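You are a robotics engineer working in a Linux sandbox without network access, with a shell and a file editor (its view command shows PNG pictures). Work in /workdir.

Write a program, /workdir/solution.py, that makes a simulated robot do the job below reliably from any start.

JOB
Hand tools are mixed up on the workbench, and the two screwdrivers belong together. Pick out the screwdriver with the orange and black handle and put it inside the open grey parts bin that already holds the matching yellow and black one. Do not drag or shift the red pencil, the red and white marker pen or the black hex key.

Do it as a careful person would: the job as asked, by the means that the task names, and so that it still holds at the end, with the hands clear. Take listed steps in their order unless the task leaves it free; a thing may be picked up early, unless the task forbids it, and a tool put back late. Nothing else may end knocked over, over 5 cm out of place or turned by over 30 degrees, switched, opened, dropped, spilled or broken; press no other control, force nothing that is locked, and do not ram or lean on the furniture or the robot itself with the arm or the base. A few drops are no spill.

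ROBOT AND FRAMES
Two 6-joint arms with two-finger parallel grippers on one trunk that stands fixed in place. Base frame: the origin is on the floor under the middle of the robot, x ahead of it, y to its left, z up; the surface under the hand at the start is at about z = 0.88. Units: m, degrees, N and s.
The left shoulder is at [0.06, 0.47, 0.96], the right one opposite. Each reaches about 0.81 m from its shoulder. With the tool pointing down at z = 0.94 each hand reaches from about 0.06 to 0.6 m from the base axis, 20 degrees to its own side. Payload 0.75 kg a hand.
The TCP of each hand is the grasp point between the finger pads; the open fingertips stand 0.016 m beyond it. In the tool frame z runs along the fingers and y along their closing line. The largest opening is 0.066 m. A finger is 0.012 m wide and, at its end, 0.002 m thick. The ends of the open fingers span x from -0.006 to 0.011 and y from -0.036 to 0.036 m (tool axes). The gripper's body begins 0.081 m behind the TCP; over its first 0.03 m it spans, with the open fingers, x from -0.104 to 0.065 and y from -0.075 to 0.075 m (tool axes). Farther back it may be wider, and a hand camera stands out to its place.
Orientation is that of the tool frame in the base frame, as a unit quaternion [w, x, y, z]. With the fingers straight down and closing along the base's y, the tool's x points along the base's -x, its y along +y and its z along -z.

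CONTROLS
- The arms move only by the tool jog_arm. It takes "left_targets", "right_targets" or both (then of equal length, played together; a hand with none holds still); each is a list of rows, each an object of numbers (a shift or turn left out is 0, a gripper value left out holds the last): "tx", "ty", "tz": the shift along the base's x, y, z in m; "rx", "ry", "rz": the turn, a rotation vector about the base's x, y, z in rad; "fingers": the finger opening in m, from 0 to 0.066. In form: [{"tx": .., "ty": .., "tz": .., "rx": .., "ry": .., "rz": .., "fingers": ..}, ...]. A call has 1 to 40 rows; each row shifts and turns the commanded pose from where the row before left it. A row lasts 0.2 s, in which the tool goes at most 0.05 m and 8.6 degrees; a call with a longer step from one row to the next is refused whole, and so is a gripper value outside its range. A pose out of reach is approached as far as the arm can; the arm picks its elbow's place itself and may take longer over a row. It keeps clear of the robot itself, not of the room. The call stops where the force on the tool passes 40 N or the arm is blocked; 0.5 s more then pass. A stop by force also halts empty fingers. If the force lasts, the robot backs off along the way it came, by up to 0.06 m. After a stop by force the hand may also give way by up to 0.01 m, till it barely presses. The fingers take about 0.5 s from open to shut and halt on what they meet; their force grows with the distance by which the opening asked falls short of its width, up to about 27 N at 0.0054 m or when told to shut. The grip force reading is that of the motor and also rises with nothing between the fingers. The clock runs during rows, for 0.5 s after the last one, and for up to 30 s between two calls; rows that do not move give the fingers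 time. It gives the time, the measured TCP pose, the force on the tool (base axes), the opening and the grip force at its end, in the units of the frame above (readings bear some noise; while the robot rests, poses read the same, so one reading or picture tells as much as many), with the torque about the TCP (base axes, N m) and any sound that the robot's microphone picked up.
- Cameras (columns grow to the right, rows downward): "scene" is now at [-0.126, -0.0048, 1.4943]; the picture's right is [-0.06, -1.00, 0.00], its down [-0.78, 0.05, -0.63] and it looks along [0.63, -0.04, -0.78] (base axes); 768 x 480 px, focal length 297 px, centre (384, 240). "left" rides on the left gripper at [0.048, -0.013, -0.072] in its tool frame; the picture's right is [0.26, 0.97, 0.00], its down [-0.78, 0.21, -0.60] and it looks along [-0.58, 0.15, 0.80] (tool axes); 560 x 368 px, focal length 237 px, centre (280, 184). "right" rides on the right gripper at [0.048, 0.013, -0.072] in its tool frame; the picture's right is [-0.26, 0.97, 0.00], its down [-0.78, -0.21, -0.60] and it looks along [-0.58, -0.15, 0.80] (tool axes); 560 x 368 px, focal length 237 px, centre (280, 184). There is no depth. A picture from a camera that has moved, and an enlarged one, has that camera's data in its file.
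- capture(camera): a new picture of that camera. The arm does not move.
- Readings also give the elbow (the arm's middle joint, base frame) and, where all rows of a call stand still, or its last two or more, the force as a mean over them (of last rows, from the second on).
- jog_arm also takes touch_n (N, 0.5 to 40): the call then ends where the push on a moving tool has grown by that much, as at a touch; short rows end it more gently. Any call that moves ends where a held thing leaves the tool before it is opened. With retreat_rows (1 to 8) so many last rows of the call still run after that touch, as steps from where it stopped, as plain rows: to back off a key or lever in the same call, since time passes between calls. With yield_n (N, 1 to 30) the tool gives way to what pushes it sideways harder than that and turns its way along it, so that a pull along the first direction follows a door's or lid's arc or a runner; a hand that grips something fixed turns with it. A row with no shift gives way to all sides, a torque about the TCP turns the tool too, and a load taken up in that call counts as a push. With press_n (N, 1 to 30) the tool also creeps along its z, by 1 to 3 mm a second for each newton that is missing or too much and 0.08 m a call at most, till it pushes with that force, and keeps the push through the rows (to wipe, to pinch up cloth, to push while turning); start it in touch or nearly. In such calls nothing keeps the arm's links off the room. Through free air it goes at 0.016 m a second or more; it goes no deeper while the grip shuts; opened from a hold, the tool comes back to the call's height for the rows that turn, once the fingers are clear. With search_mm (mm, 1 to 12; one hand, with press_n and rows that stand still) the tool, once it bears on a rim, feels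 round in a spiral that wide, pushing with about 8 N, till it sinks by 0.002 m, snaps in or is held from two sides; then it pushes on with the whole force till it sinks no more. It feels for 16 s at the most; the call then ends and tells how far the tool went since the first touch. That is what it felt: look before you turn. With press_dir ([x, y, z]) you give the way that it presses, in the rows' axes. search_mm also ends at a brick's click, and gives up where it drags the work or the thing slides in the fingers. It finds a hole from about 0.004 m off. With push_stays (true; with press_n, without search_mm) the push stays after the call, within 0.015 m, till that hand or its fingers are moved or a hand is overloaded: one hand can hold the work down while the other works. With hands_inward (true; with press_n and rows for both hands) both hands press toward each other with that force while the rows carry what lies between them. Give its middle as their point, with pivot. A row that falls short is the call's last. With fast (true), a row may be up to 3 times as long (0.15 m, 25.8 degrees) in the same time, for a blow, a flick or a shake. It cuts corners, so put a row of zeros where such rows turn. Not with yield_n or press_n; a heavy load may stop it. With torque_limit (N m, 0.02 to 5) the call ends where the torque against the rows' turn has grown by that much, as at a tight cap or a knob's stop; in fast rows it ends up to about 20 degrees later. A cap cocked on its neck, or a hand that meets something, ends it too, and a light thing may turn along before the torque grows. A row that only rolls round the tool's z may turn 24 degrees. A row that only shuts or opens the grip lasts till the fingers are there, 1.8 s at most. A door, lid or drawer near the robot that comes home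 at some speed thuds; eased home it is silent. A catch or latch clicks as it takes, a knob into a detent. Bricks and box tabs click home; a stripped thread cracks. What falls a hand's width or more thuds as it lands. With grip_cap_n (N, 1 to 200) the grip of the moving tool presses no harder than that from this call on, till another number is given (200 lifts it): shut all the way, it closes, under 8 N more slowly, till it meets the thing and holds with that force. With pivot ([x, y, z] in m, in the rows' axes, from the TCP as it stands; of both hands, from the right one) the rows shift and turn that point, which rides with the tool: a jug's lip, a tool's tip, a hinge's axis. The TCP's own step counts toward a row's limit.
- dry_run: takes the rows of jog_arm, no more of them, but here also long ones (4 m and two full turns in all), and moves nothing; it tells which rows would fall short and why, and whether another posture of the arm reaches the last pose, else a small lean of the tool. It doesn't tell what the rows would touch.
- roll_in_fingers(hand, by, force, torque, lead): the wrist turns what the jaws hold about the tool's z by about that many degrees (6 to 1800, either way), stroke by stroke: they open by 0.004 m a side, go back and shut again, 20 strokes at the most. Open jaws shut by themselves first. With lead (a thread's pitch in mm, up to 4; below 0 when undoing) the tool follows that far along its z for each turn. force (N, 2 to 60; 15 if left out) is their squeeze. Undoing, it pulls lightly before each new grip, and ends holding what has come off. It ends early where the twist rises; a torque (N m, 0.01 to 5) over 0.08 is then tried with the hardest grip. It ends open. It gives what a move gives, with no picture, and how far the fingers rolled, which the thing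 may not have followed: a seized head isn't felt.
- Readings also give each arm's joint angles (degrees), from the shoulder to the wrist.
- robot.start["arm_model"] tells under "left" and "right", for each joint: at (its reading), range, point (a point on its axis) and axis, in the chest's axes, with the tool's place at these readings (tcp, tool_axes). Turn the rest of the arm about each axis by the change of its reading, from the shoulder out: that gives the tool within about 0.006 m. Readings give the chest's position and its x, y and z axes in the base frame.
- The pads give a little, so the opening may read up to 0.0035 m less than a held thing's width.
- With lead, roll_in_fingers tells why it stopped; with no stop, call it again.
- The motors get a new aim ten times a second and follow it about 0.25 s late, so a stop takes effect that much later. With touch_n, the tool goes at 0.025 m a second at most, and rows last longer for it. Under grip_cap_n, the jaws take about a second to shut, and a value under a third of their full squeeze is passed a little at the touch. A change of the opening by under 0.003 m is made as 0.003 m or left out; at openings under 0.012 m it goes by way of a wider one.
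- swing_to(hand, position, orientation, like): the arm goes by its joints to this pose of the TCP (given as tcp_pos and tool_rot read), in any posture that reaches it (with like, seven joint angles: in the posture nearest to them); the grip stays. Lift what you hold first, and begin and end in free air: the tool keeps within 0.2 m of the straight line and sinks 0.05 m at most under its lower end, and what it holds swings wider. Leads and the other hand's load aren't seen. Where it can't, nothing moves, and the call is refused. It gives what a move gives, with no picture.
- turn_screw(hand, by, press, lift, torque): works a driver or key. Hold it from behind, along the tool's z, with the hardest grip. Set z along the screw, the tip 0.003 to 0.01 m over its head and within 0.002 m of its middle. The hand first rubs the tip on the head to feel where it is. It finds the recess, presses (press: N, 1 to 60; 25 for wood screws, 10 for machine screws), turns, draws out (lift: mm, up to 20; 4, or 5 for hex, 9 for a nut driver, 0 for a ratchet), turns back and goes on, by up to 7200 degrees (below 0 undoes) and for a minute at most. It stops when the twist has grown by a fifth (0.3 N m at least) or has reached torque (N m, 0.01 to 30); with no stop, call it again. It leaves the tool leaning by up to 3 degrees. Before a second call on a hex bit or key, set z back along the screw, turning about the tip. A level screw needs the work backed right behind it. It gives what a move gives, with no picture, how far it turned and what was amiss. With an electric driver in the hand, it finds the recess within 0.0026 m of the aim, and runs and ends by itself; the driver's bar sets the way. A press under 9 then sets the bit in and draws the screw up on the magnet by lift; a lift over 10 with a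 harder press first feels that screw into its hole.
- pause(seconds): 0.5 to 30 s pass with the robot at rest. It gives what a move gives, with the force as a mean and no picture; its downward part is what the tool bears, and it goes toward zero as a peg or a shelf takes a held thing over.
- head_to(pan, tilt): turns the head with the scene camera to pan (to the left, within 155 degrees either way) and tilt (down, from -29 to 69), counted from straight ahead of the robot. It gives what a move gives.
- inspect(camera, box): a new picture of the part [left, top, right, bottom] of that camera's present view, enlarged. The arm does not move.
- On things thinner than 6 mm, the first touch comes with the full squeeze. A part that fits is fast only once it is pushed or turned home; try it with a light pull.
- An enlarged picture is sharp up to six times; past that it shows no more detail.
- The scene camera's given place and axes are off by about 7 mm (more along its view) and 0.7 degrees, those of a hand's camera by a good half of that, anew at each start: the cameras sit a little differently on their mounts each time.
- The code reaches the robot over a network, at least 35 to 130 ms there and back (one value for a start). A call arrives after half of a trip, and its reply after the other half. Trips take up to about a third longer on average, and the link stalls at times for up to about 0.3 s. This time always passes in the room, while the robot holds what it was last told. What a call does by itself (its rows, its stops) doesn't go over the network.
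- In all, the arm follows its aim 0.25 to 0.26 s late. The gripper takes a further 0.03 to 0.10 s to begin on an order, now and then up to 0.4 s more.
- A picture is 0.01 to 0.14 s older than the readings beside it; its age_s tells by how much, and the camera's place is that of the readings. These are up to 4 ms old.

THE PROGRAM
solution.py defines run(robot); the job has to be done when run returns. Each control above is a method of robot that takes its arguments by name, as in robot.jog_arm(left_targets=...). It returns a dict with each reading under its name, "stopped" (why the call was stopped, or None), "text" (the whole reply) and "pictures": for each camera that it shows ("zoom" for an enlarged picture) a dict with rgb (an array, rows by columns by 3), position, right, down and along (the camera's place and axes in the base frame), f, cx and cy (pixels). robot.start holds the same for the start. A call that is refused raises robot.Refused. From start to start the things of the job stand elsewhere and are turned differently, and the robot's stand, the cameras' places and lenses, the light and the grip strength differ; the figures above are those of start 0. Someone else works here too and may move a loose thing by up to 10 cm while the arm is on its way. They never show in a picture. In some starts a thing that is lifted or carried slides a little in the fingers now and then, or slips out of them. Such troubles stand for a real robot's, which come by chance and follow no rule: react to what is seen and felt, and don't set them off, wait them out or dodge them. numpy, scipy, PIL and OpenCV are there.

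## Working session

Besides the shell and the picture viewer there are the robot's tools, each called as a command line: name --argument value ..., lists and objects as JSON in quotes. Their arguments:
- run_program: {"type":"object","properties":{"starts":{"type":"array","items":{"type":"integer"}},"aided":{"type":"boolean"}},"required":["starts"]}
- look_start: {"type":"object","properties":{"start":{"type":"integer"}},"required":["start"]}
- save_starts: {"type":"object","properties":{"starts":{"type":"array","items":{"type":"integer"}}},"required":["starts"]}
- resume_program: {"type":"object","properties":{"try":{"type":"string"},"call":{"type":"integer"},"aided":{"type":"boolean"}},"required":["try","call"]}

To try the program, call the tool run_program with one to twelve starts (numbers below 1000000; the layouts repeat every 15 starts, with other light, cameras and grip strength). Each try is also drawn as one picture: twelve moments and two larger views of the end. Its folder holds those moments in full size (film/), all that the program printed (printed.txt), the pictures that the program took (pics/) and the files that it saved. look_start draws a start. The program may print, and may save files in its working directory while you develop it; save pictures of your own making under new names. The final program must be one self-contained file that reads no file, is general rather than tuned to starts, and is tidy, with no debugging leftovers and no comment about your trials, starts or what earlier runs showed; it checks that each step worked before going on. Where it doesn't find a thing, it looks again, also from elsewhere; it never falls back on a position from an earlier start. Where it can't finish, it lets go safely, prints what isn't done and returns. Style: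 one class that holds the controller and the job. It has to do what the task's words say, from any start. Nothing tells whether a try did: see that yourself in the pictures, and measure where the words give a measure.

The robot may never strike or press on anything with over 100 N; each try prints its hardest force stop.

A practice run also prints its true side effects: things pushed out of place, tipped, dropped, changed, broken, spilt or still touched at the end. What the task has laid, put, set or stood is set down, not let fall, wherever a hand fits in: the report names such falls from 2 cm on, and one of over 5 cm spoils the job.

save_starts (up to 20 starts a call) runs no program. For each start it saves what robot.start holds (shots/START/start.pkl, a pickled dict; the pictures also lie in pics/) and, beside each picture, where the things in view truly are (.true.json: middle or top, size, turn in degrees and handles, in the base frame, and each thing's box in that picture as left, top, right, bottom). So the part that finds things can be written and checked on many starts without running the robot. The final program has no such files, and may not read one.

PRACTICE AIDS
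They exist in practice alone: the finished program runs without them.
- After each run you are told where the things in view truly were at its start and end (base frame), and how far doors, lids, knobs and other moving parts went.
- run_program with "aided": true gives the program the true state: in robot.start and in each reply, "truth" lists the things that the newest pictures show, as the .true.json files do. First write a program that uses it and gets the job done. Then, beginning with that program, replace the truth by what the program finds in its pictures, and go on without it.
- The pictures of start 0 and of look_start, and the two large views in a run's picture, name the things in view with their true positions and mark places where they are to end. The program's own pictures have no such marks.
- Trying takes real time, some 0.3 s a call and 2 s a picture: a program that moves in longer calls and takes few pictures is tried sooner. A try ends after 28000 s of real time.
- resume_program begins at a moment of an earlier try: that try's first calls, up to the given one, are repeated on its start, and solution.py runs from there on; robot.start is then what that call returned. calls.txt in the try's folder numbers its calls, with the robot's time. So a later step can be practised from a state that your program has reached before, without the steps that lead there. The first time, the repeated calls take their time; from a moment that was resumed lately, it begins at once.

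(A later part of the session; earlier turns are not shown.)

View /workdir/dev/o.png

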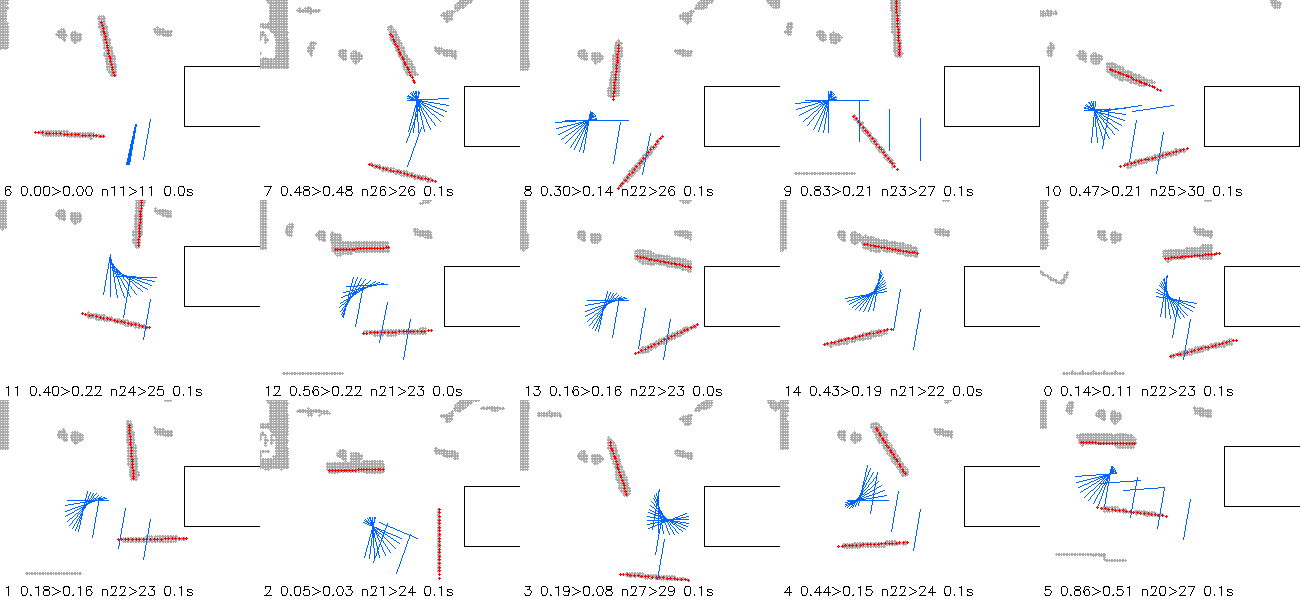

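```bash
cd /workdir && ls && diff dev/clean_029.py solution.py && echo same && diff dev/clean_029.py src/main.py; wc -l src/main.py; cat dev/build.py; cat dev/sumrun.py
```

```text
dev
pics
runs
shots
solution.py
src
start0
same
15a16
> from scipy.spatial import KDTree
470a472,479
> def against_wood(view, height, cell):
>     """The same grid, with how the redness, brightness and yellowness differ from the wood around."""
>     points, at, clear = from_above(view, height, cell)
>     colour = sample(np.dstack([view['tone'], view['yellowness']]), at) * np.float32((1, 0.25, 1))
>     wood = cv2.medianBlur(np.clip(100 * colour + 80, 0, 255).astype(np.uint8), 41) / np.float32(100) - 0.8
>     return points, colour - wood, clear
> 
> 
492,495c501,502
<     points, at, clear = from_above(view, BENCH + 1.2 * AXIS_HEIGHT, cell)
<     colour = sample(np.dstack([view['tone'], view['yellowness']]), at) * np.float32((1, 0.25, 1))
<     wood = cv2.medianBlur(np.clip(100 * colour + 80, 0, 255).astype(np.uint8), 41) / np.float32(100) - 0.8
<     colour = cv2.GaussianBlur(np.clip(colour - wood, -0.25, 0.2), (0, 0), 1)
---
>     points, colour, clear = against_wood(view, BENCH + 1.2 * AXIS_HEIGHT, cell)
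>     colour = cv2.GaussianBlur(np.clip(colour, -0.25, 0.2), (0, 0), 1)
512a520,529
> def other_things(view, bin_pose, driver):
>     """The spots of the bench that something other than the bin or the screwdriver covers."""
>     blank_out(view, carry(bin_pose, np.vstack(BIN_FACES) * 1.1))
>     blank_out(view, carry(driver, DRIVER_BODY * (1.1, 1.4, 1)))
>     points, colour, clear = against_wood(view, BENCH + 0.005, 0.004)
>     covered = clear & ((colour[..., 0] > 0.15) | (colour[..., 2] < -0.2))
>     _, labels, stats, _ = cv2.connectedComponentsWithStats(covered.astype(np.uint8))
>     return KDTree(points[covered & (stats[labels, cv2.CC_STAT_AREA] > 25), :2])
> 
> 
541a559
>         self.clutter = KDTree(np.empty((0, 2)))
675a694
>                 self.clutter = other_things(scene, self.bin, driver)
826a846,852
>     def nearness(self, way):
>         """How closely, from 0 to 1, the handle in the left hand passes over the other things on this way."""
>         handle = carry(self.held['left'], line((BUTT - 0.015, 0, 0), (SHAFT_START - 0.01, 0, 0), 6))
>         track = [carry(pose, handle)[:, :2] for pose in way]
>         gaps = self.clutter.query(np.concatenate([track, np.linspace(*track[-2:], 4)[1:-1]]))[0].min(1)
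>         return np.clip((0.06 - gaps) / 0.04, 0, 1).mean()
> 
828c854,855
<         """Turn the screwdriver where it is and carry it to the goal, as low over the bench as the bin allows."""
---
>         """Turn the screwdriver and carry it to the goal, as low as the bin allows and over bare bench as far as
>         may be. For that it is shifted aside, before the turn or during it."""
832,835c859,864
<         options = []
<         for shift in sorted(product((0, -0.04, -0.08), (0, 0.04, 0.08, 0.12), (0, 0.11)), key=partial(norm, ord=1)):
<             rise = frame((0, 0, shift[2]))
<             way = [rise @ start, frame(shift) @ start, *swing('left', frame(shift) @ start, goal, held), goal]
---
>         turning, ways, options = [start] + swing('left', start, goal, held), [], []
>         for x, y, rise, before in product(np.arange(-2, 3) * 0.035, np.arange(-1, 4) * 0.04, (0, 0.11), (0, 1)):
>             shares = np.linspace(before, 1, len(turning))
>             way = [frame((share * x, share * y, rise)) @ pose for share, pose in zip(shares, turning)] + [goal]
>             ways.append((self.nearness(way) + abs(x) + abs(y) + 10 * rise, [frame((0, 0, rise)) @ start] + way))
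>         for _, way in sorted(ways, key=lambda option: option[0]):
1053 src/main.py
"""usage: build.py layout=fault ...   -> practice solution.py with injected faults"""
import sys,json,glob
plan={}
for a in sys.argv[1:]:
    s,n=a.split('=')
    T=json.load(open(glob.glob(f'/workdir/shots/{int(s)%15}/pics/*scene.true.json')[0])); T=T if isinstance(T,list) else T.get('things',T)
    c=[t for t in T if t['name'].startswith('cross')][0]; m=[t for t in T if t['name'].startswith('marker')][0]
    plan[tuple(c['centre'][:2]+m['centre'][:2])]=n
src=open('/workdir/src/main.py').read()+open('/workdir/src/debug.py').read()
src+='''
PLAN=%r
_Debug=Debug
class Debug(_Debug):
    fault=None
    def __init__(self,robot):
        super().__init__(robot)
        T={a['name'][:5]:a for a in self.truth}; key=np.r_[T['cross']['centre'][:2],T['marke']['centre'][:2]]
        for k,n in PLAN.items():
            if norm(key-k)<0.004: self.fault=n
        print('fault',self.fault)
    def hit(self,n):
        if self.fault==n: self.fault=None; log('!! inject',n); return True
    def drop(self,hand):
        self.robot.jog_arm(**{hand+'_targets':[{'fingers':0.05},{},{}]}); self.note(self.robot.jog_arm(**{hand+'_targets':[{'fingers':0.0},{},{},{}]}))
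    def survey(self):
        r=super().survey(); return None if self.hit('blind') else r
    def present(self):
        r=super().present()
        if self.hit('drop_offer'): self.drop('left')
        return r
    def plan_grasp(self,d):
        for P in 20,30,40,-40:
            if self.hit('pitch%%d'%%P): self.tried+=[(d,('left',p)) for p in range(-40,41,10) if p!=P]*9
        return super().plan_grasp(d)
    def grip(self,hand,g):
        if hand=='right' and self.hit('fail_right'): raise RuntimeError('injected')
        super().grip(hand,g)
    def lay_in_bin(self):
        self.n=0
        if self.hit('drop_right'): self.drop('right')
        super().lay_in_bin()
    def check_hold(self,hand):
        v=super().check_hold(hand)
        if hand=='right' and hasattr(self,'n'):
            self.n+=1
            if self.n==2 and self.hit('drop_hover'): self.drop('right')
            if self.n==2 and self.hit('fail_hover'): raise RuntimeError('injected')
            if self.n==3 and self.hit('drop_entry'): self.drop('right')
            if self.n==4 and self.hit('fail_low'): raise RuntimeError('injected')
        return v
'''%plan
open('/workdir/solution.py','w').write(src)
import sys,glob,re
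for d in sorted(glob.glob('/workdir/runs/%s*/out.txt'%sys.argv[1]),key=lambda p:(p.split('/')[-2][:3],int(re.findall(r'start(\d+)',p)[0]))):
    L=open(d).read().split('\n'); print('==',d.split('/')[-2])
    for i,l in enumerate(L):
        prev=lambda pat:next((x for x in L[:i][::-1] if re.search(pat,x)),'')
        nxt=lambda pat:next((x for x in L[i:] if re.search(pat,x)),'')
        if l.startswith('grip'):
            p=prev('^   [lr] '); a=nxt('-> along')
            print('  ',l[:10],re.search(r'err.*j6 \d+',p).group(0), re.search(r'gap \S+',L[i+2]).group(0) if 'gap' in L[i+2] else '', a[4:], (re.sub(r'\s+',' ',prev('pitch.*flip')[4:22])+prev('free')[2:]) if 'left' in l else '')
        if l.startswith('let_go right'): print('  ',l[13:],re.search(r'err.*elb \d+',prev('^   r ')).group(0))
        if l.startswith('>>') and 'Done' not in l and 'fault' not in l: print('  ',l[:110],'t',prev('^   [lr] ').split()[1])
    F=[max(abs(float(x)) for x in [sum(float(y)**2 for y in m.split())**.5]) for m in re.findall(r'F \[([^\]]*)\]','\n'.join(L))]
    print('   maxF %.0f'%max(F), L[-2][:40])
```

```bash
cd /workdir && sed -n 1,520p src/main.py
```

```text
"""Put the orange and black screwdriver into the grey parts bin that holds the yellow one.

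The screwdriver lies on the left, and only the right hand can stand upright in the bin and so
lay it down there. The left hand therefore picks it up and passes it to the right one. Every
approach is steered by fitting outline models of the fingers, the screwdriver and the bin to the
pictures, since the hands are not quite where their readings put them.

Poses are 4 x 4 matrices, lengths are in metres and angles in degrees unless said otherwise.
"""
from functools import partial
from itertools import product

import cv2
import numpy as np
from numpy.linalg import inv, norm
from scipy.spatial import KDTree
from scipy.spatial.transform import Rotation

HANDS = ('left', 'right')
SHOULDER = {'left': np.array((0.06, 0.47, 0.96)), 'right': np.array((0.06, -0.47, 0.96))}
PARK = {'left': (0.28, 0.50, 1.15), 'right': (0.30, -0.47, 1.16)}
BENCH = 0.88
WIDE_OPEN = 0.066
EMPTY = 0.015               # fingers closer than this hold nothing
ARM_LINK = 0.303            # the length of the upper arm and of the forearm
REACH = 0.56                # shoulder to wrist, with the elbow still well bent
MOST_LEAN = 30
ATTEMPTS = 10

# The outline of one finger as its camera sees it, in the tool frame, from the finger's inner face.
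FINGER = np.array([(0.0208, 0.0331, -0.05), (0.0085, 0, 0.016), (-0.0016, -0.0002, 0.016), (-0.0241, 0.0058, -0.05)])

# The screwdriver's frame: x runs along it toward the tip, from the middle of the handle.
BUTT, CAP_END, NECK_START, SHAFT_START, TIP = -0.06, -0.0422, 0.0172, 0.043, 0.144
PROFILE = np.array([
    (-0.06, 0.0), (-0.0597, 0.005), (-0.0578, 0.0125), (-0.054, 0.0152), (-0.048, 0.0163), (-0.01, 0.0157),
    (0.005, 0.0147), (0.015, 0.0125), (0.023, 0.0125), (0.03, 0.0131), (0.038, 0.0127), (0.0412, 0.0112),
    (0.0425, 0.007)])
AXIS_HEIGHT = 0.0153
WAIST_GRIP, REAR_GRIP, REAR_PITCH = 0.02, -0.021, 15
CAP, GRIP, NECK, CAP_RING, NECK_RING, SHAFT, POINT = range(7)

# The bin's frame: on the bench under its middle, y from the low front wall to the back wall.
BIN_HALF = np.array((0.075, 0.118))
BIN_RIM, BIN_LIP, BIN_FLOOR = 0.125, 0.0655, 0.004
BIN_POST = np.array([(0.0626, -0.1178, BIN_RIM), (0.0635, -0.1155, BIN_LIP)])       # edges beside the open front
BIN_LABEL = np.array([(0.0532, -0.1168, 0.058), (0.0532, -0.1168, 0.033),
                      (-0.0532, -0.1168, 0.033), (-0.0532, -0.1168, 0.058)])


# ---------------------------------------------------------------- poses

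def frame(position=(0, 0, 0), rotation=None):
    pose = np.eye(4)
    pose[:3, 3] = position
    if rotation is not None:
        pose[:3, :3] = rotation.as_matrix()
    return pose


def turn(axis, degrees):
    return frame(rotation=Rotation.from_euler(axis, degrees, degrees=True))


def nudged(pose, step):
    """The pose after a shift and a rotation vector (radians) in its own axes."""
    return pose @ frame(step[:3], Rotation.from_rotvec(step[3:]))


def drawn_back(tool, distance):
    return tool @ frame((0, 0, -distance))


def carry(pose, points):
    return np.asarray(points, float) @ pose[:3, :3].T + pose[:3, 3]


def unit(vectors):
    return vectors / np.maximum(norm(vectors, axis=-1, keepdims=True), 1e-12)


def line(a, b, count):
    share = (np.arange(count)[:, None] + 0.5) / count
    return np.asarray(a) * (1 - share) + np.asarray(b) * share


def wrap(radians):
    return (radians + np.pi) % (2 * np.pi) - np.pi


def turn_between(a, b):
    """The rotation vector, in radians about the base's axes, that turns a into b."""
    return Rotation.from_matrix(b[:3, :3] @ a[:3, :3].T).as_rotvec()


def apart(a, b):
    return norm(a[:3, 3] - b[:3, 3])


def levelled(pose, height):
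    """The pose with the same place and heading, standing level at the given height."""
    return frame((*pose[:2, 3], height)) @ turn('z', np.degrees(np.arctan2(pose[1, 0], pose[0, 0])))


def spread_of(millimetres, degrees):
    return np.r_[np.broadcast_to(millimetres, 3) / 1000, np.radians(np.broadcast_to(degrees, 3))]


def grasp_at(along, pitch, sink):
    """The tool in the screwdriver's frame: camera toward the butt, fingers leaning toward the tip by
    pitch, and the grasp point beyond the screwdriver's axis by sink."""
    return frame((along, 0, 0)) @ turn('y', 180 - pitch) @ frame((0, 0, sink))


def over_bin(forward, height, pitch):
    """The tool in the bin's frame: camera toward the front, fingers leaning toward the back by pitch."""
    return frame((-0.007, -forward, height)) @ turn('z', 90) @ turn('y', 180 - pitch)


# ---------------------------------------------------------------- reach and clearance

def wrist_of(hand, tool):
    return carry(tool, (0, 0, -0.2)) - SHOULDER[hand]


def wrist_angles(hand, tool):
    """How far the wrist is bent and rolled in this pose (radians)."""
    wrist = wrist_of(hand, tool)
    upward = unit(np.cross(wrist, np.cross((0, 0, 1), wrist)))
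    forearm = unit(wrist / 2 - upward * np.sqrt(max(ARM_LINK ** 2 - norm(wrist / 2) ** 2, 0))) @ tool[:3, :3]
    return np.arccos(np.clip(forearm[2], -1, 1)), np.arctan2(forearm[1], -forearm[0])


def posture(hand, tool):
    """Place, lean, the arm's bearing and the hand's twist against it, wound as the wrist is (radians)."""
    lean = unit(np.cross((0, 0, -1), tool[:3, 2])) * np.arccos(np.clip(-tool[2, 2], -1, 1))
    ahead = Rotation.from_rotvec(-lean).apply(-tool[:3, 0])
    wrist, roll = wrist_of(hand, tool), -wrist_angles(hand, tool)[1]
    bearing = np.arctan2(wrist[1], wrist[0])
    return np.r_[tool[:3, 3], lean, bearing, roll + wrap(np.arctan2(ahead[1], ahead[0]) - bearing - roll)]


def comfortable(hand, tool, reach=REACH, roll=164):
    """Whether the arm takes this pose well inside its joints' ranges."""
    bent, rolled = np.degrees(wrist_angles(hand, tool))
    return 0.22 < norm(wrist_of(hand, tool)) < reach and 24 < bent < 118 and abs(rolled) < roll


def within_reach(hand, tool):
    """The pose, with the wrist leaning toward the shoulder as far as the arm's length asks."""
    axis = unit(np.cross(wrist_of(hand, tool), (0, 0, 1))) @ tool[:3, :3]
    for _ in range(40):
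        if norm(wrist_of(hand, tool)) < REACH:
            break
        tool = nudged(tool, np.r_[0, 0, 0, axis * np.radians(1)])
    return tool


def route(hand, poses, pace=0.03):
    """Short steps through the poses that never wind the wrist past its stop."""
    steps = []
    for start, goal in zip(poses, poses[1:]):
        if steps and np.allclose(start, goal):
            continue
        a, b = posture(hand, start), posture(hand, goal)
        turning = norm(np.r_[(b - a)[3:6], (b - a)[6:].sum()])
        for p in np.linspace(a, b, int(max(apart(start, goal) / pace, turning / 0.12)) + 2)[1:]:
            steps.append(frame(p[:3], Rotation.from_rotvec(p[3:6]) * Rotation.from_euler('yz', (np.pi, p[6] + p[7]))))
    return steps


def swing(hand, start, goal, held):
    """Poses that turn the tool on the spot from the start's to the goal's attitude. The held thing swings
    about the vertical and rolls about its own axis, so that its ends don't dip."""
    a, b = (Rotation.from_matrix((tool @ held)[:3, :3]).as_euler('ZYX') for tool in (start, goal))
    twist = (posture(hand, goal) - posture(hand, start))[6:].sum()
    change = np.r_[twist + wrap(b[0] - a[0] - twist), wrap(b - a)[1:]]
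    attitudes = Rotation.from_euler('ZYX', np.linspace(a, a + change, int(norm(change) / 0.44) + 2)[1:])
    return [frame(start[:3, 3], attitude * Rotation.from_matrix(held[:3, :3].T)) for attitude in attitudes]


def block(*ranges):
    return np.array(list(product(*(np.linspace(a, b, int(np.ceil((b - a) / 0.014)) + 1) for a, b in ranges))))


RAIL = np.vstack([block((-0.02, 0.02), (-0.075, 0.075), (-0.1, -0.075)),
                  block((-0.035, 0.035), (-0.075, 0.075), (-0.104, -0.1))])
HAND_BODY = np.vstack([RAIL,
                       block((0.045, 0.067), (-0.025, 0.025), (-0.096, -0.072)),
                       block((-0.115, -0.06), (-0.023, 0.023), (-0.14, -0.1)),
                       block((-0.04, 0.04), (-0.04, 0.04), (-0.23, -0.11))])
DRIVER_BODY = np.vstack([block((BUTT, SHAFT_START), (-0.016, 0.016), (-0.016, 0.016)),
                         block((SHAFT_START, TIP), (0, 0), (0, 0))])


def hand_points(opening):
    tip = block((-0.002, 0.0085), (0, 0.002), (0.016, 0.016))
    root = np.array(list(product((-0.028, 0.028), (0.004, 0.028), (-0.05,))))
    finger = np.vstack([np.linspace(tip, root, 6).reshape(-1, 3), root - (0, 0, 0.015)]) + (0, opening / 2, 0)
    return np.vstack([HAND_BODY, finger, finger * (1, -1, 1)])


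def clearance(bin_pose, poses, points):
    """The least distance from the bin of these points, carried through the poses."""
    local = np.vstack([carry(inv(bin_pose) @ pose, points) for pose in poses])
    beyond = np.column_stack([np.abs(local[:, :2]) - BIN_HALF, local[:, 2] - BIN_RIM])
    return (norm(np.maximum(beyond, 0), axis=1) + np.minimum(beyond.max(1), 0)).min()


# ---------------------------------------------------------------- outline models
# A model gives, for an eye in its own frame, points on its visible edges, the direction out of
# the thing there, the expected step in (redness, brightness) from outside to inside, and a label.

def handle_mesh():
    counts = (2, 4, 3, 3, 18, 7, 5, 4, 3, 4, 2, 2)
    rings = np.concatenate([line(a, b, count) for a, b, count in zip(PROFILE, PROFILE[1:], counts)])
    along, angle = np.meshgrid(rings[:, 0], np.radians(np.arange(0, 361, 9)), indexing='ij')
    squareness = np.interp(along, (CAP_END, 0.03), (0.035, 0.023))
    radius = rings[:, 1:] * (1 + squareness * (1 - np.cos(4 * angle)))
    points = np.dstack([along, radius * np.cos(angle), radius * np.sin(angle)])
    return points, unit(np.cross(np.gradient(points, axis=1), np.gradient(points, axis=0)))


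def bin_faces():
    def ring(x, y, z):
        half = np.array([(x - 0.007, -y, z), (x, 0.0048 - y, z), (x, y - 0.004, z), (x - 0.004, y, z)])
        return np.vstack([half, half[::-1] * (-1, 1, 1)])

    foot, top = ring(0.0708, 0.1149, 0.0015), ring(0.0741, 0.1178, BIN_RIM)
    lip = foot + (top - foot) * BIN_LIP / BIN_RIM
    walls = [np.array([foot[k], foot[k + 1], top[k + 1], top[k]]) for k in range(7)]
    return walls + [np.array([foot[7], foot[0], lip[0], lip[7]]), foot]


HANDLE, HANDLE_NORMALS = handle_mesh()
BIN_FACES = bin_faces()


def crossings(level, *fields):
    """The fields' values where the level changes its sign from one row to the next."""
    i, j = np.nonzero((level[:-1] < 0) != (level[1:] < 0))
    share = (level[i, j] / (level[i, j] - level[i + 1, j]))[:, None]
    return [field[i, j] * (1 - share) + field[i + 1, j] * share for field in fields]


def straight_edges(eye, ends, inner, spacing):
    """Points on these edges that the eye sees spacing radians apart, and the directions away from inner."""
    parts = []
    for a, b in ends:
        count = int(norm(unit(a - eye) - unit(b - eye)) / spacing + 0.3)
        mix = line((1 / norm(a - eye), 0), (0, 1 / norm(b - eye)), count)
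        points = mix @ (a, b) / mix.sum(1)[:, None]
        normals = unit(np.cross(b - a, points - eye))
        parts.append((points, normals * np.sign(np.sum(normals * (points - inner), 1))[:, None]))
    return np.concatenate(parts, 1)


def around(eye, corners, spacing):
    return straight_edges(eye, zip(corners, np.roll(corners, -1, 0)), corners.mean(0), spacing)


def unlabelled(*parts):
    """A model from pairs of edges and their colour step."""
    points, normals = np.concatenate([edges for edges, _ in parts], 1)
    steps = np.concatenate([np.tile(step, (edges.shape[1], 1)) for edges, step in parts])
    return points, normals, steps, np.zeros(len(points), int)


def driver_edges(eye, hidden=()):
    facing = np.sum(HANDLE_NORMALS * unit(eye - HANDLE), -1)
    points, normals = np.concatenate([crossings(facing, HANDLE, HANDLE_NORMALS),
                                      crossings(facing.T, HANDLE.swapaxes(0, 1), HANDLE_NORMALS.swapaxes(0, 1))], 1)
    keep = np.abs(points[:, :1] - (CAP_END, NECK_START)).min(1) > 0.0015
    parts = [(points[keep], normals[keep], np.searchsorted((CAP_END, NECK_START), points[keep, 0]))]
    for label, along, way in (CAP_RING, CAP_END, 1), (NECK_RING, NECK_START, -1):
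        points, normals = crossings(HANDLE[..., 0] - along, HANDLE, HANDLE_NORMALS)
        keep = np.sum(normals * unit(eye - points), -1) > 0.25
        across = unit(np.cross(np.cross(normals, (1, 0, 0)), points - eye))
        parts.append((points[keep], (across * np.sign(across[:, :1]) * way)[keep], [label] * keep.sum()))
    axis = line((SHAFT_START + 0.005, 0, 0), (TIP - 0.008, 0, 0), 16)
    side = unit(np.cross((1, 0, 0), axis - eye))
    parts += [(axis + way * 0.0021 * side, way * side, [SHAFT] * len(axis)) for way in (1, -1)]
    ahead = unit(np.cross(side[-1], eye - (TIP, 0, 0)))
    parts.append(([(TIP, 0, 0)] * 4, [ahead * np.sign(ahead[0])] * 4, [POINT] * 4))
    points, normals, labels = (np.concatenate(column) for column in zip(*parts))
    rays = points[:, None] + unit(eye - points)[:, None] * np.arange(0.004, 0.1, 0.004)[:, None]
    girth = np.interp(rays[..., 0], *PROFILE.T, left=0, right=0)
    keep = np.all(norm(rays[..., 1:], axis=-1) > girth - 0.0008, 1) & ~np.isin(labels, hidden)
    labels = labels[keep].astype(int)
    steps = np.array([(6, 0), (-3, -1), (6, 0), (3, 0), (3, 0), (-5, 0), (-3, -1)])
    return points[keep], normals[keep], steps[labels], labels


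def bin_edges(eye):
    spacing = 0.005 / norm(eye)
    points, normals = edges = np.concatenate([around(eye, face, spacing) for face in BIN_FACES[:-1]], 1)
    keep = np.ones(len(points), bool)
    for face, margin in product(BIN_FACES, (0.0003, 0.004)):
        rays = face - eye
        sides = np.cross(rays, np.roll(rays, -1, 0))
        keep &= np.any((points + margin * normals - eye) @ sides.T * np.sign(sides[0] @ rays[2]) <= 0, 1)
    if eye[1] > -BIN_HALF[1] - 0.007:
        return unlabelled((edges[:, keep], (-6, 0)))
    # The front takes on the colour of the wood, so the opening and the label stand in for its upright edges.
    keep &= (np.abs(points[:, 2] - BIN_RIM / 2) > 0.48 * BIN_RIM) | (points[:, 1] > 0)
    posts = straight_edges(eye, (BIN_POST, BIN_POST * (-1, 1, 1)), (0, -BIN_HALF[1], BIN_RIM), spacing)
    return unlabelled((edges[:, keep], (-6, 0)), (posts, (-6, 0)), (around(eye, BIN_LABEL, spacing), (0, 2)))


def finger_edges(eye, opening):
    parts = []
    for side in 1, -1:
        outer, tip_a, tip_b, inner = corners = (FINGER + (0, opening / 2, 0)) * (1, side, 1)
        ends = (tip_a, (tip_a + outer) / 2), (tip_a, tip_b), (tip_b, 0.85 * inner + 0.15 * tip_b)
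        parts.append((straight_edges(eye, ends, corners.mean(0), 0.014), (0, -1.5)))
    return unlabelled(*parts)


# ---------------------------------------------------------------- pictures

def make_view(picture):
    """A picture as logarithmic colour ratios, which differences make blind to light and colour cast."""
    axes = np.column_stack([picture[key] for key in ('right', 'down', 'along')])
    light = np.log(picture['rgb'].astype(np.float32) + 12)
    return {'pose': frame(picture['position'], Rotation.from_matrix(axes)),
            'f': picture['f'],
            'centre': np.array((picture['cx'], picture['cy'])) - 0.5,
            'rgb': np.ascontiguousarray(picture['rgb'], np.uint8),
            'tone': np.dstack([light[..., 0] - light[..., 1], light.mean(2)]),
            'yellowness': light[..., 1] - light[..., 2],
            'clear': np.ones(light.shape[:2], np.float32)}


def pixels(view, local):
    return view['centre'] + view['f'] * local[..., :2] / np.maximum(local[..., 2:], 1e-3)


def project(view, points):
    return pixels(view, carry(inv(view['pose']), points))


def sample(image, at):
    at = np.clip(at, -9, 9999).astype(np.float32)
    return cv2.remap(image, at[..., 0], at[..., 1], cv2.INTER_LINEAR)


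def blank_out(view, points):
    """Mark the part of the picture that a convex thing covers as not clear."""
    outline = cv2.convexHull(np.round(project(view, points)).astype(np.int32))
    cv2.fillConvexPoly(view['clear'], outline, 0)
    cv2.polylines(view['clear'], [outline], True, 0, 4)


def search(view, model, pose, spread, seed):
    """A rough fit: ever narrower clouds of poses are scored by the colour steps across their outline."""
    placed = inv(view['pose']) @ pose
    points, normals, steps, _ = model(inv(placed)[:3, 3])
    width = np.clip(0.007 * view['f'] / norm(placed[:3, 3]), 3, 14)
    random = np.random.default_rng(seed)
    mean, cover = np.zeros(6), np.diag(spread ** 2)
    for width in width, width / 2:
        tone = cv2.GaussianBlur(view['tone'], (0, 0), width / 2)
        for _ in range(3):
            cloud = random.multivariate_normal(mean, cover, 800)
            axes = (placed[:3, :3] @ Rotation.from_rotvec(cloud[:, 3:]).as_matrix()).transpose(0, 2, 1)
            at = pixels(view, points @ axes + carry(placed, cloud[:, :3])[:, None])
            out = width * unit((normals @ axes)[..., :2])
            match = np.sum((sample(tone, at - out) - sample(tone, at + out)) * steps, -1)
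            clear = sample(view['clear'], at - out) * sample(view['clear'], at + out) > 0.99
            score = np.where(clear, np.clip(match, -0.3, 1), 0.25).sum(1) - 2 * np.sum((cloud / spread) ** 2, 1)
            best = cloud[np.argsort(-score)[:40]]
            mean, cover = best.mean(0), 1.5 * np.cov(best.T) + 1e-3 * np.diag(spread ** 2)
    return mean


def snap(view, model, pose, reach):
    """For each edge point: how many pixels away the picture's edge lies, how surely, and how the point
    moves with the pose."""
    placed = inv(view['pose']) @ pose
    points, normals, steps, labels = model(inv(placed)[:3, 3])
    at = pixels(view, carry(placed, points))
    out = unit((normals @ placed[:3, :3].T)[:, :2])
    offsets = np.arange(-reach - 3, reach + 4)
    track = at[:, None] + out[:, None] * offsets[:, None]
    tone = sum(sample(view['tone'], track + k * out[:, None, ::-1] * (1, -1)) for k in (-1, 0, 1)) / 3
    level = np.sum(tone * steps[:, None], -1)
    clear = sample(view['clear'], track) > 0.99
    rise = (level[:, :-4] + level[:, 1:-3] - level[:, 3:-1] - level[:, 4:]) / 2 * (clear[:, :-4] & clear[:, 4:])
    peak = (rise[:, 1:-1] >= rise[:, :-2]) & (rise[:, 1:-1] > rise[:, 2:])
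    merit = np.minimum(rise[:, 1:-1], 1) * peak * np.exp(-0.5 * (offsets[3:-3] / reach) ** 2)
    best = merit.argmax(1)
    before, top, after = (rise[np.arange(len(at)), best + k] for k in range(3))
    miss = offsets[best + 3] + np.clip(0.5 * (before - after) / np.minimum(before - 2 * top + after, -1e-6), -1, 1)
    seen = clear[:, reach + 1] & clear[:, reach + 5]
    strength = np.clip((top - 0.15) / 0.4, 0, 1) * (merit.max(1) > 0) * seen
    slopes = np.column_stack([np.sum((pixels(view, carry(nudged(placed, 1e-5 * axis), points)) - at) * out, 1) / 1e-5
                              for axis in np.eye(6)])
    return miss, strength, slopes, seen, labels


def align(view, model, pose, spread, seed):
    """Fit a model that is expected at the pose, give or take the spread. Returns the fitted pose and the
    labels of the edge points in view and of those that lie on an edge."""
    step, prior = search(view, model, pose, spread, seed), np.diag(spread ** -2)
    for reach in 8, 6, 4, 3, 3, 3:
        miss, strength, slopes, seen, labels = snap(view, model, nudged(pose, step), reach)
        change = np.zeros(6)
        for _ in range(4):
            weighted = slopes.T * strength / (1 + ((miss - slopes @ change) / (0.35 * reach)) ** 2) / 4
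            change = np.linalg.solve(weighted @ slopes + prior, weighted @ miss - prior @ step)
        step = step + change
    matched = (strength > 0.3) & (np.abs(miss - slopes @ change) < 2.5)
    return nudged(pose, step), labels[seen], labels[matched]


def best_fit(view, model, pose, spread, least):
    """The best of a few fits and its quality: the share of the points in view, of which least are
    expected, that lie on an edge."""
    best = pose, 0
    for seed in range(3):
        fitted, seen, matched = align(view, model, pose, spread, seed)
        best = max(best, (fitted, len(matched) / max(len(seen), least)), key=lambda fit: fit[1])
        if best[1] > 0.85:
            break
    return best


def fit_bin(view, pose, spread, least=80):
    pose, quality = best_fit(view, bin_edges, pose, spread, least)
    return pose if quality > 0.6 else None


def fit_driver(view, pose, spread, pitches=(0, 6, -6), enough=0.68, hidden=()):
    """The orange screwdriver's pose, or None if the picture doesn't bear it out, and how well it fits.
    One picture tells the pitch poorly, so the fit is begun at several."""
    model, best = partial(driver_edges, hidden=hidden), (None, 0)
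    for seed, pitch in enumerate(pitches):
        fitted, seen, matched = align(view, model, pose @ turn('y', pitch), spread, seed)
        quality = len(matched) / max(len(seen), 120)
        rings, orange = np.isin(matched, (CAP_RING, NECK_RING)).sum(), np.isin(matched, (CAP, NECK)).sum()
        least = 0.5 if rings >= 7 and orange >= 12 else 0.62
        if rings + orange >= 19 and quality > max(least, best[1] + 0.02):
            best = fitted, quality
        if best[1] > enough:
            break
    return best


def is_orange(view, driver):
    """Whether the handle's ends, compared with its black grip, are orange rather than yellow. Their most
    colourful parts are judged, since highlights wash out the rest."""
    facing = np.sum(HANDLE_NORMALS * unit(carry(inv(driver), view['pose'][:3, 3]) - HANDLE), -1)
    at = project(view, carry(driver, HANDLE))
    shown = (facing > 0.3) & (sample(view['clear'], at) > 0.99)
    black = (CAP_END < HANDLE[..., 0]) & (HANDLE[..., 0] < NECK_START)
    if not (np.any(shown & black) and np.any(shown & ~black)):
        return False
    colour = sample(np.dstack([view['tone'][..., 0], view['yellowness']]), at)
    ends = colour[shown & ~black] - np.median(colour[shown & black], 0)
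    redness, yellowness = np.median(ends[ends.sum(1) >= np.percentile(ends.sum(1), 60)], 0)
    return redness > max(0.15, 0.4 * yellowness)


def from_above(view, height, cell):
    """A grid over the bench at this height: its points, their pixels and whether they are in view."""
    x, y = np.meshgrid(np.arange(0.15, 0.8, cell), np.arange(-0.55, 0.75, cell), indexing='ij')
    points = np.dstack([x, y, np.full_like(x, height)])
    at = project(view, points)
    return points, at, sample(view['clear'], at) > 0.99


def against_wood(view, height, cell):
    """The same grid, with how the redness, brightness and yellowness differ from the wood around."""
    points, at, clear = from_above(view, height, cell)
    colour = sample(np.dstack([view['tone'], view['yellowness']]), at) * np.float32((1, 0.25, 1))
    wood = cv2.medianBlur(np.clip(100 * colour + 80, 0, 255).astype(np.uint8), 41) / np.float32(100) - 0.8
    return points, colour - wood, clear


def peaks(score, radius, count):
    for _ in range(count):
        i, j = np.unravel_index(score.argmax(), score.shape)
        yield i, j
        score = score.copy()
        score[max(i - radius, 0):i + radius, max(j - radius, 0):j + radius] = -np.inf


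def bin_guesses(view):
    """Places where a grey patch of the bin's size is surrounded by wood."""
    points, at, clear = from_above(view, BENCH + BIN_RIM / 2, 0.005)
    tone = sample(view['tone'], at)
    wood = np.percentile(tone[clear], 60, axis=0)
    grey = (clear & (tone[..., 0] < wood[0] - 0.12) & (tone[..., 1] > wood[1] - 0.6)).astype(np.float32)
    score = cv2.blur(grey, (49, 49)) - 0.7 * cv2.blur((tone[..., 0] < wood[0] - 0.12).astype(np.float32), (67, 67))
    return [frame((*points[i, j, :2], BENCH)) for i, j in peaks(score, 16, 3)]


def driver_guesses(view):
    """The poses in which the bench, seen from above, looks most like the screwdriver lying on wood."""
    cell, half = 0.004, 36
    points, colour, clear = against_wood(view, BENCH + 1.2 * AXIS_HEIGHT, cell)
    colour = cv2.GaussianBlur(np.clip(colour, -0.25, 0.2), (0, 0), 1)
    colour = cv2.copyMakeBorder(colour, half, half, half, half, cv2.BORDER_REPLICATE)
    tints = np.float32([(0.15, 0, 0.15), (-0.18, -0.2, -0.25), (0.15, 0, 0.15), (-0.1, -0.05, -0.2)])
    offsets = np.dstack(np.mgrid[-half:half + 1, -half:half + 1, :1]) * cell
    headings, scores = np.arange(0, 360, 10), []
    for heading in headings:
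        along, across, _ = np.moveaxis(carry(turn('z', -heading), offsets), 2, 0)
        inside = np.abs(across) < 1.3 * np.interp(along, *PROFILE.T, left=0, right=0.004)
        template = tints[np.searchsorted((CAP_END, NECK_START, SHAFT_START), along)] * inside[..., None]
        window = (BUTT - 0.01 < along) & (along < TIP) & (np.abs(across) < 0.034)
        scores.append(cv2.matchTemplate(colour, cv2.GaussianBlur(template, (0, 0), 1), cv2.TM_CCOEFF_NORMED,
                                        mask=window.astype(np.uint8)))
    scores = np.where(clear & (np.abs(scores) < 1), scores, 0)
    best, score = scores.argmax(0), scores.max(0)
    return [frame((*points[i, j, :2], BENCH + AXIS_HEIGHT)) @ turn('z', headings[best[i, j]])
            for i, j in peaks(score, 10, 3) if score[i, j] > 0.5]


def other_things(view, bin_pose, driver):
```

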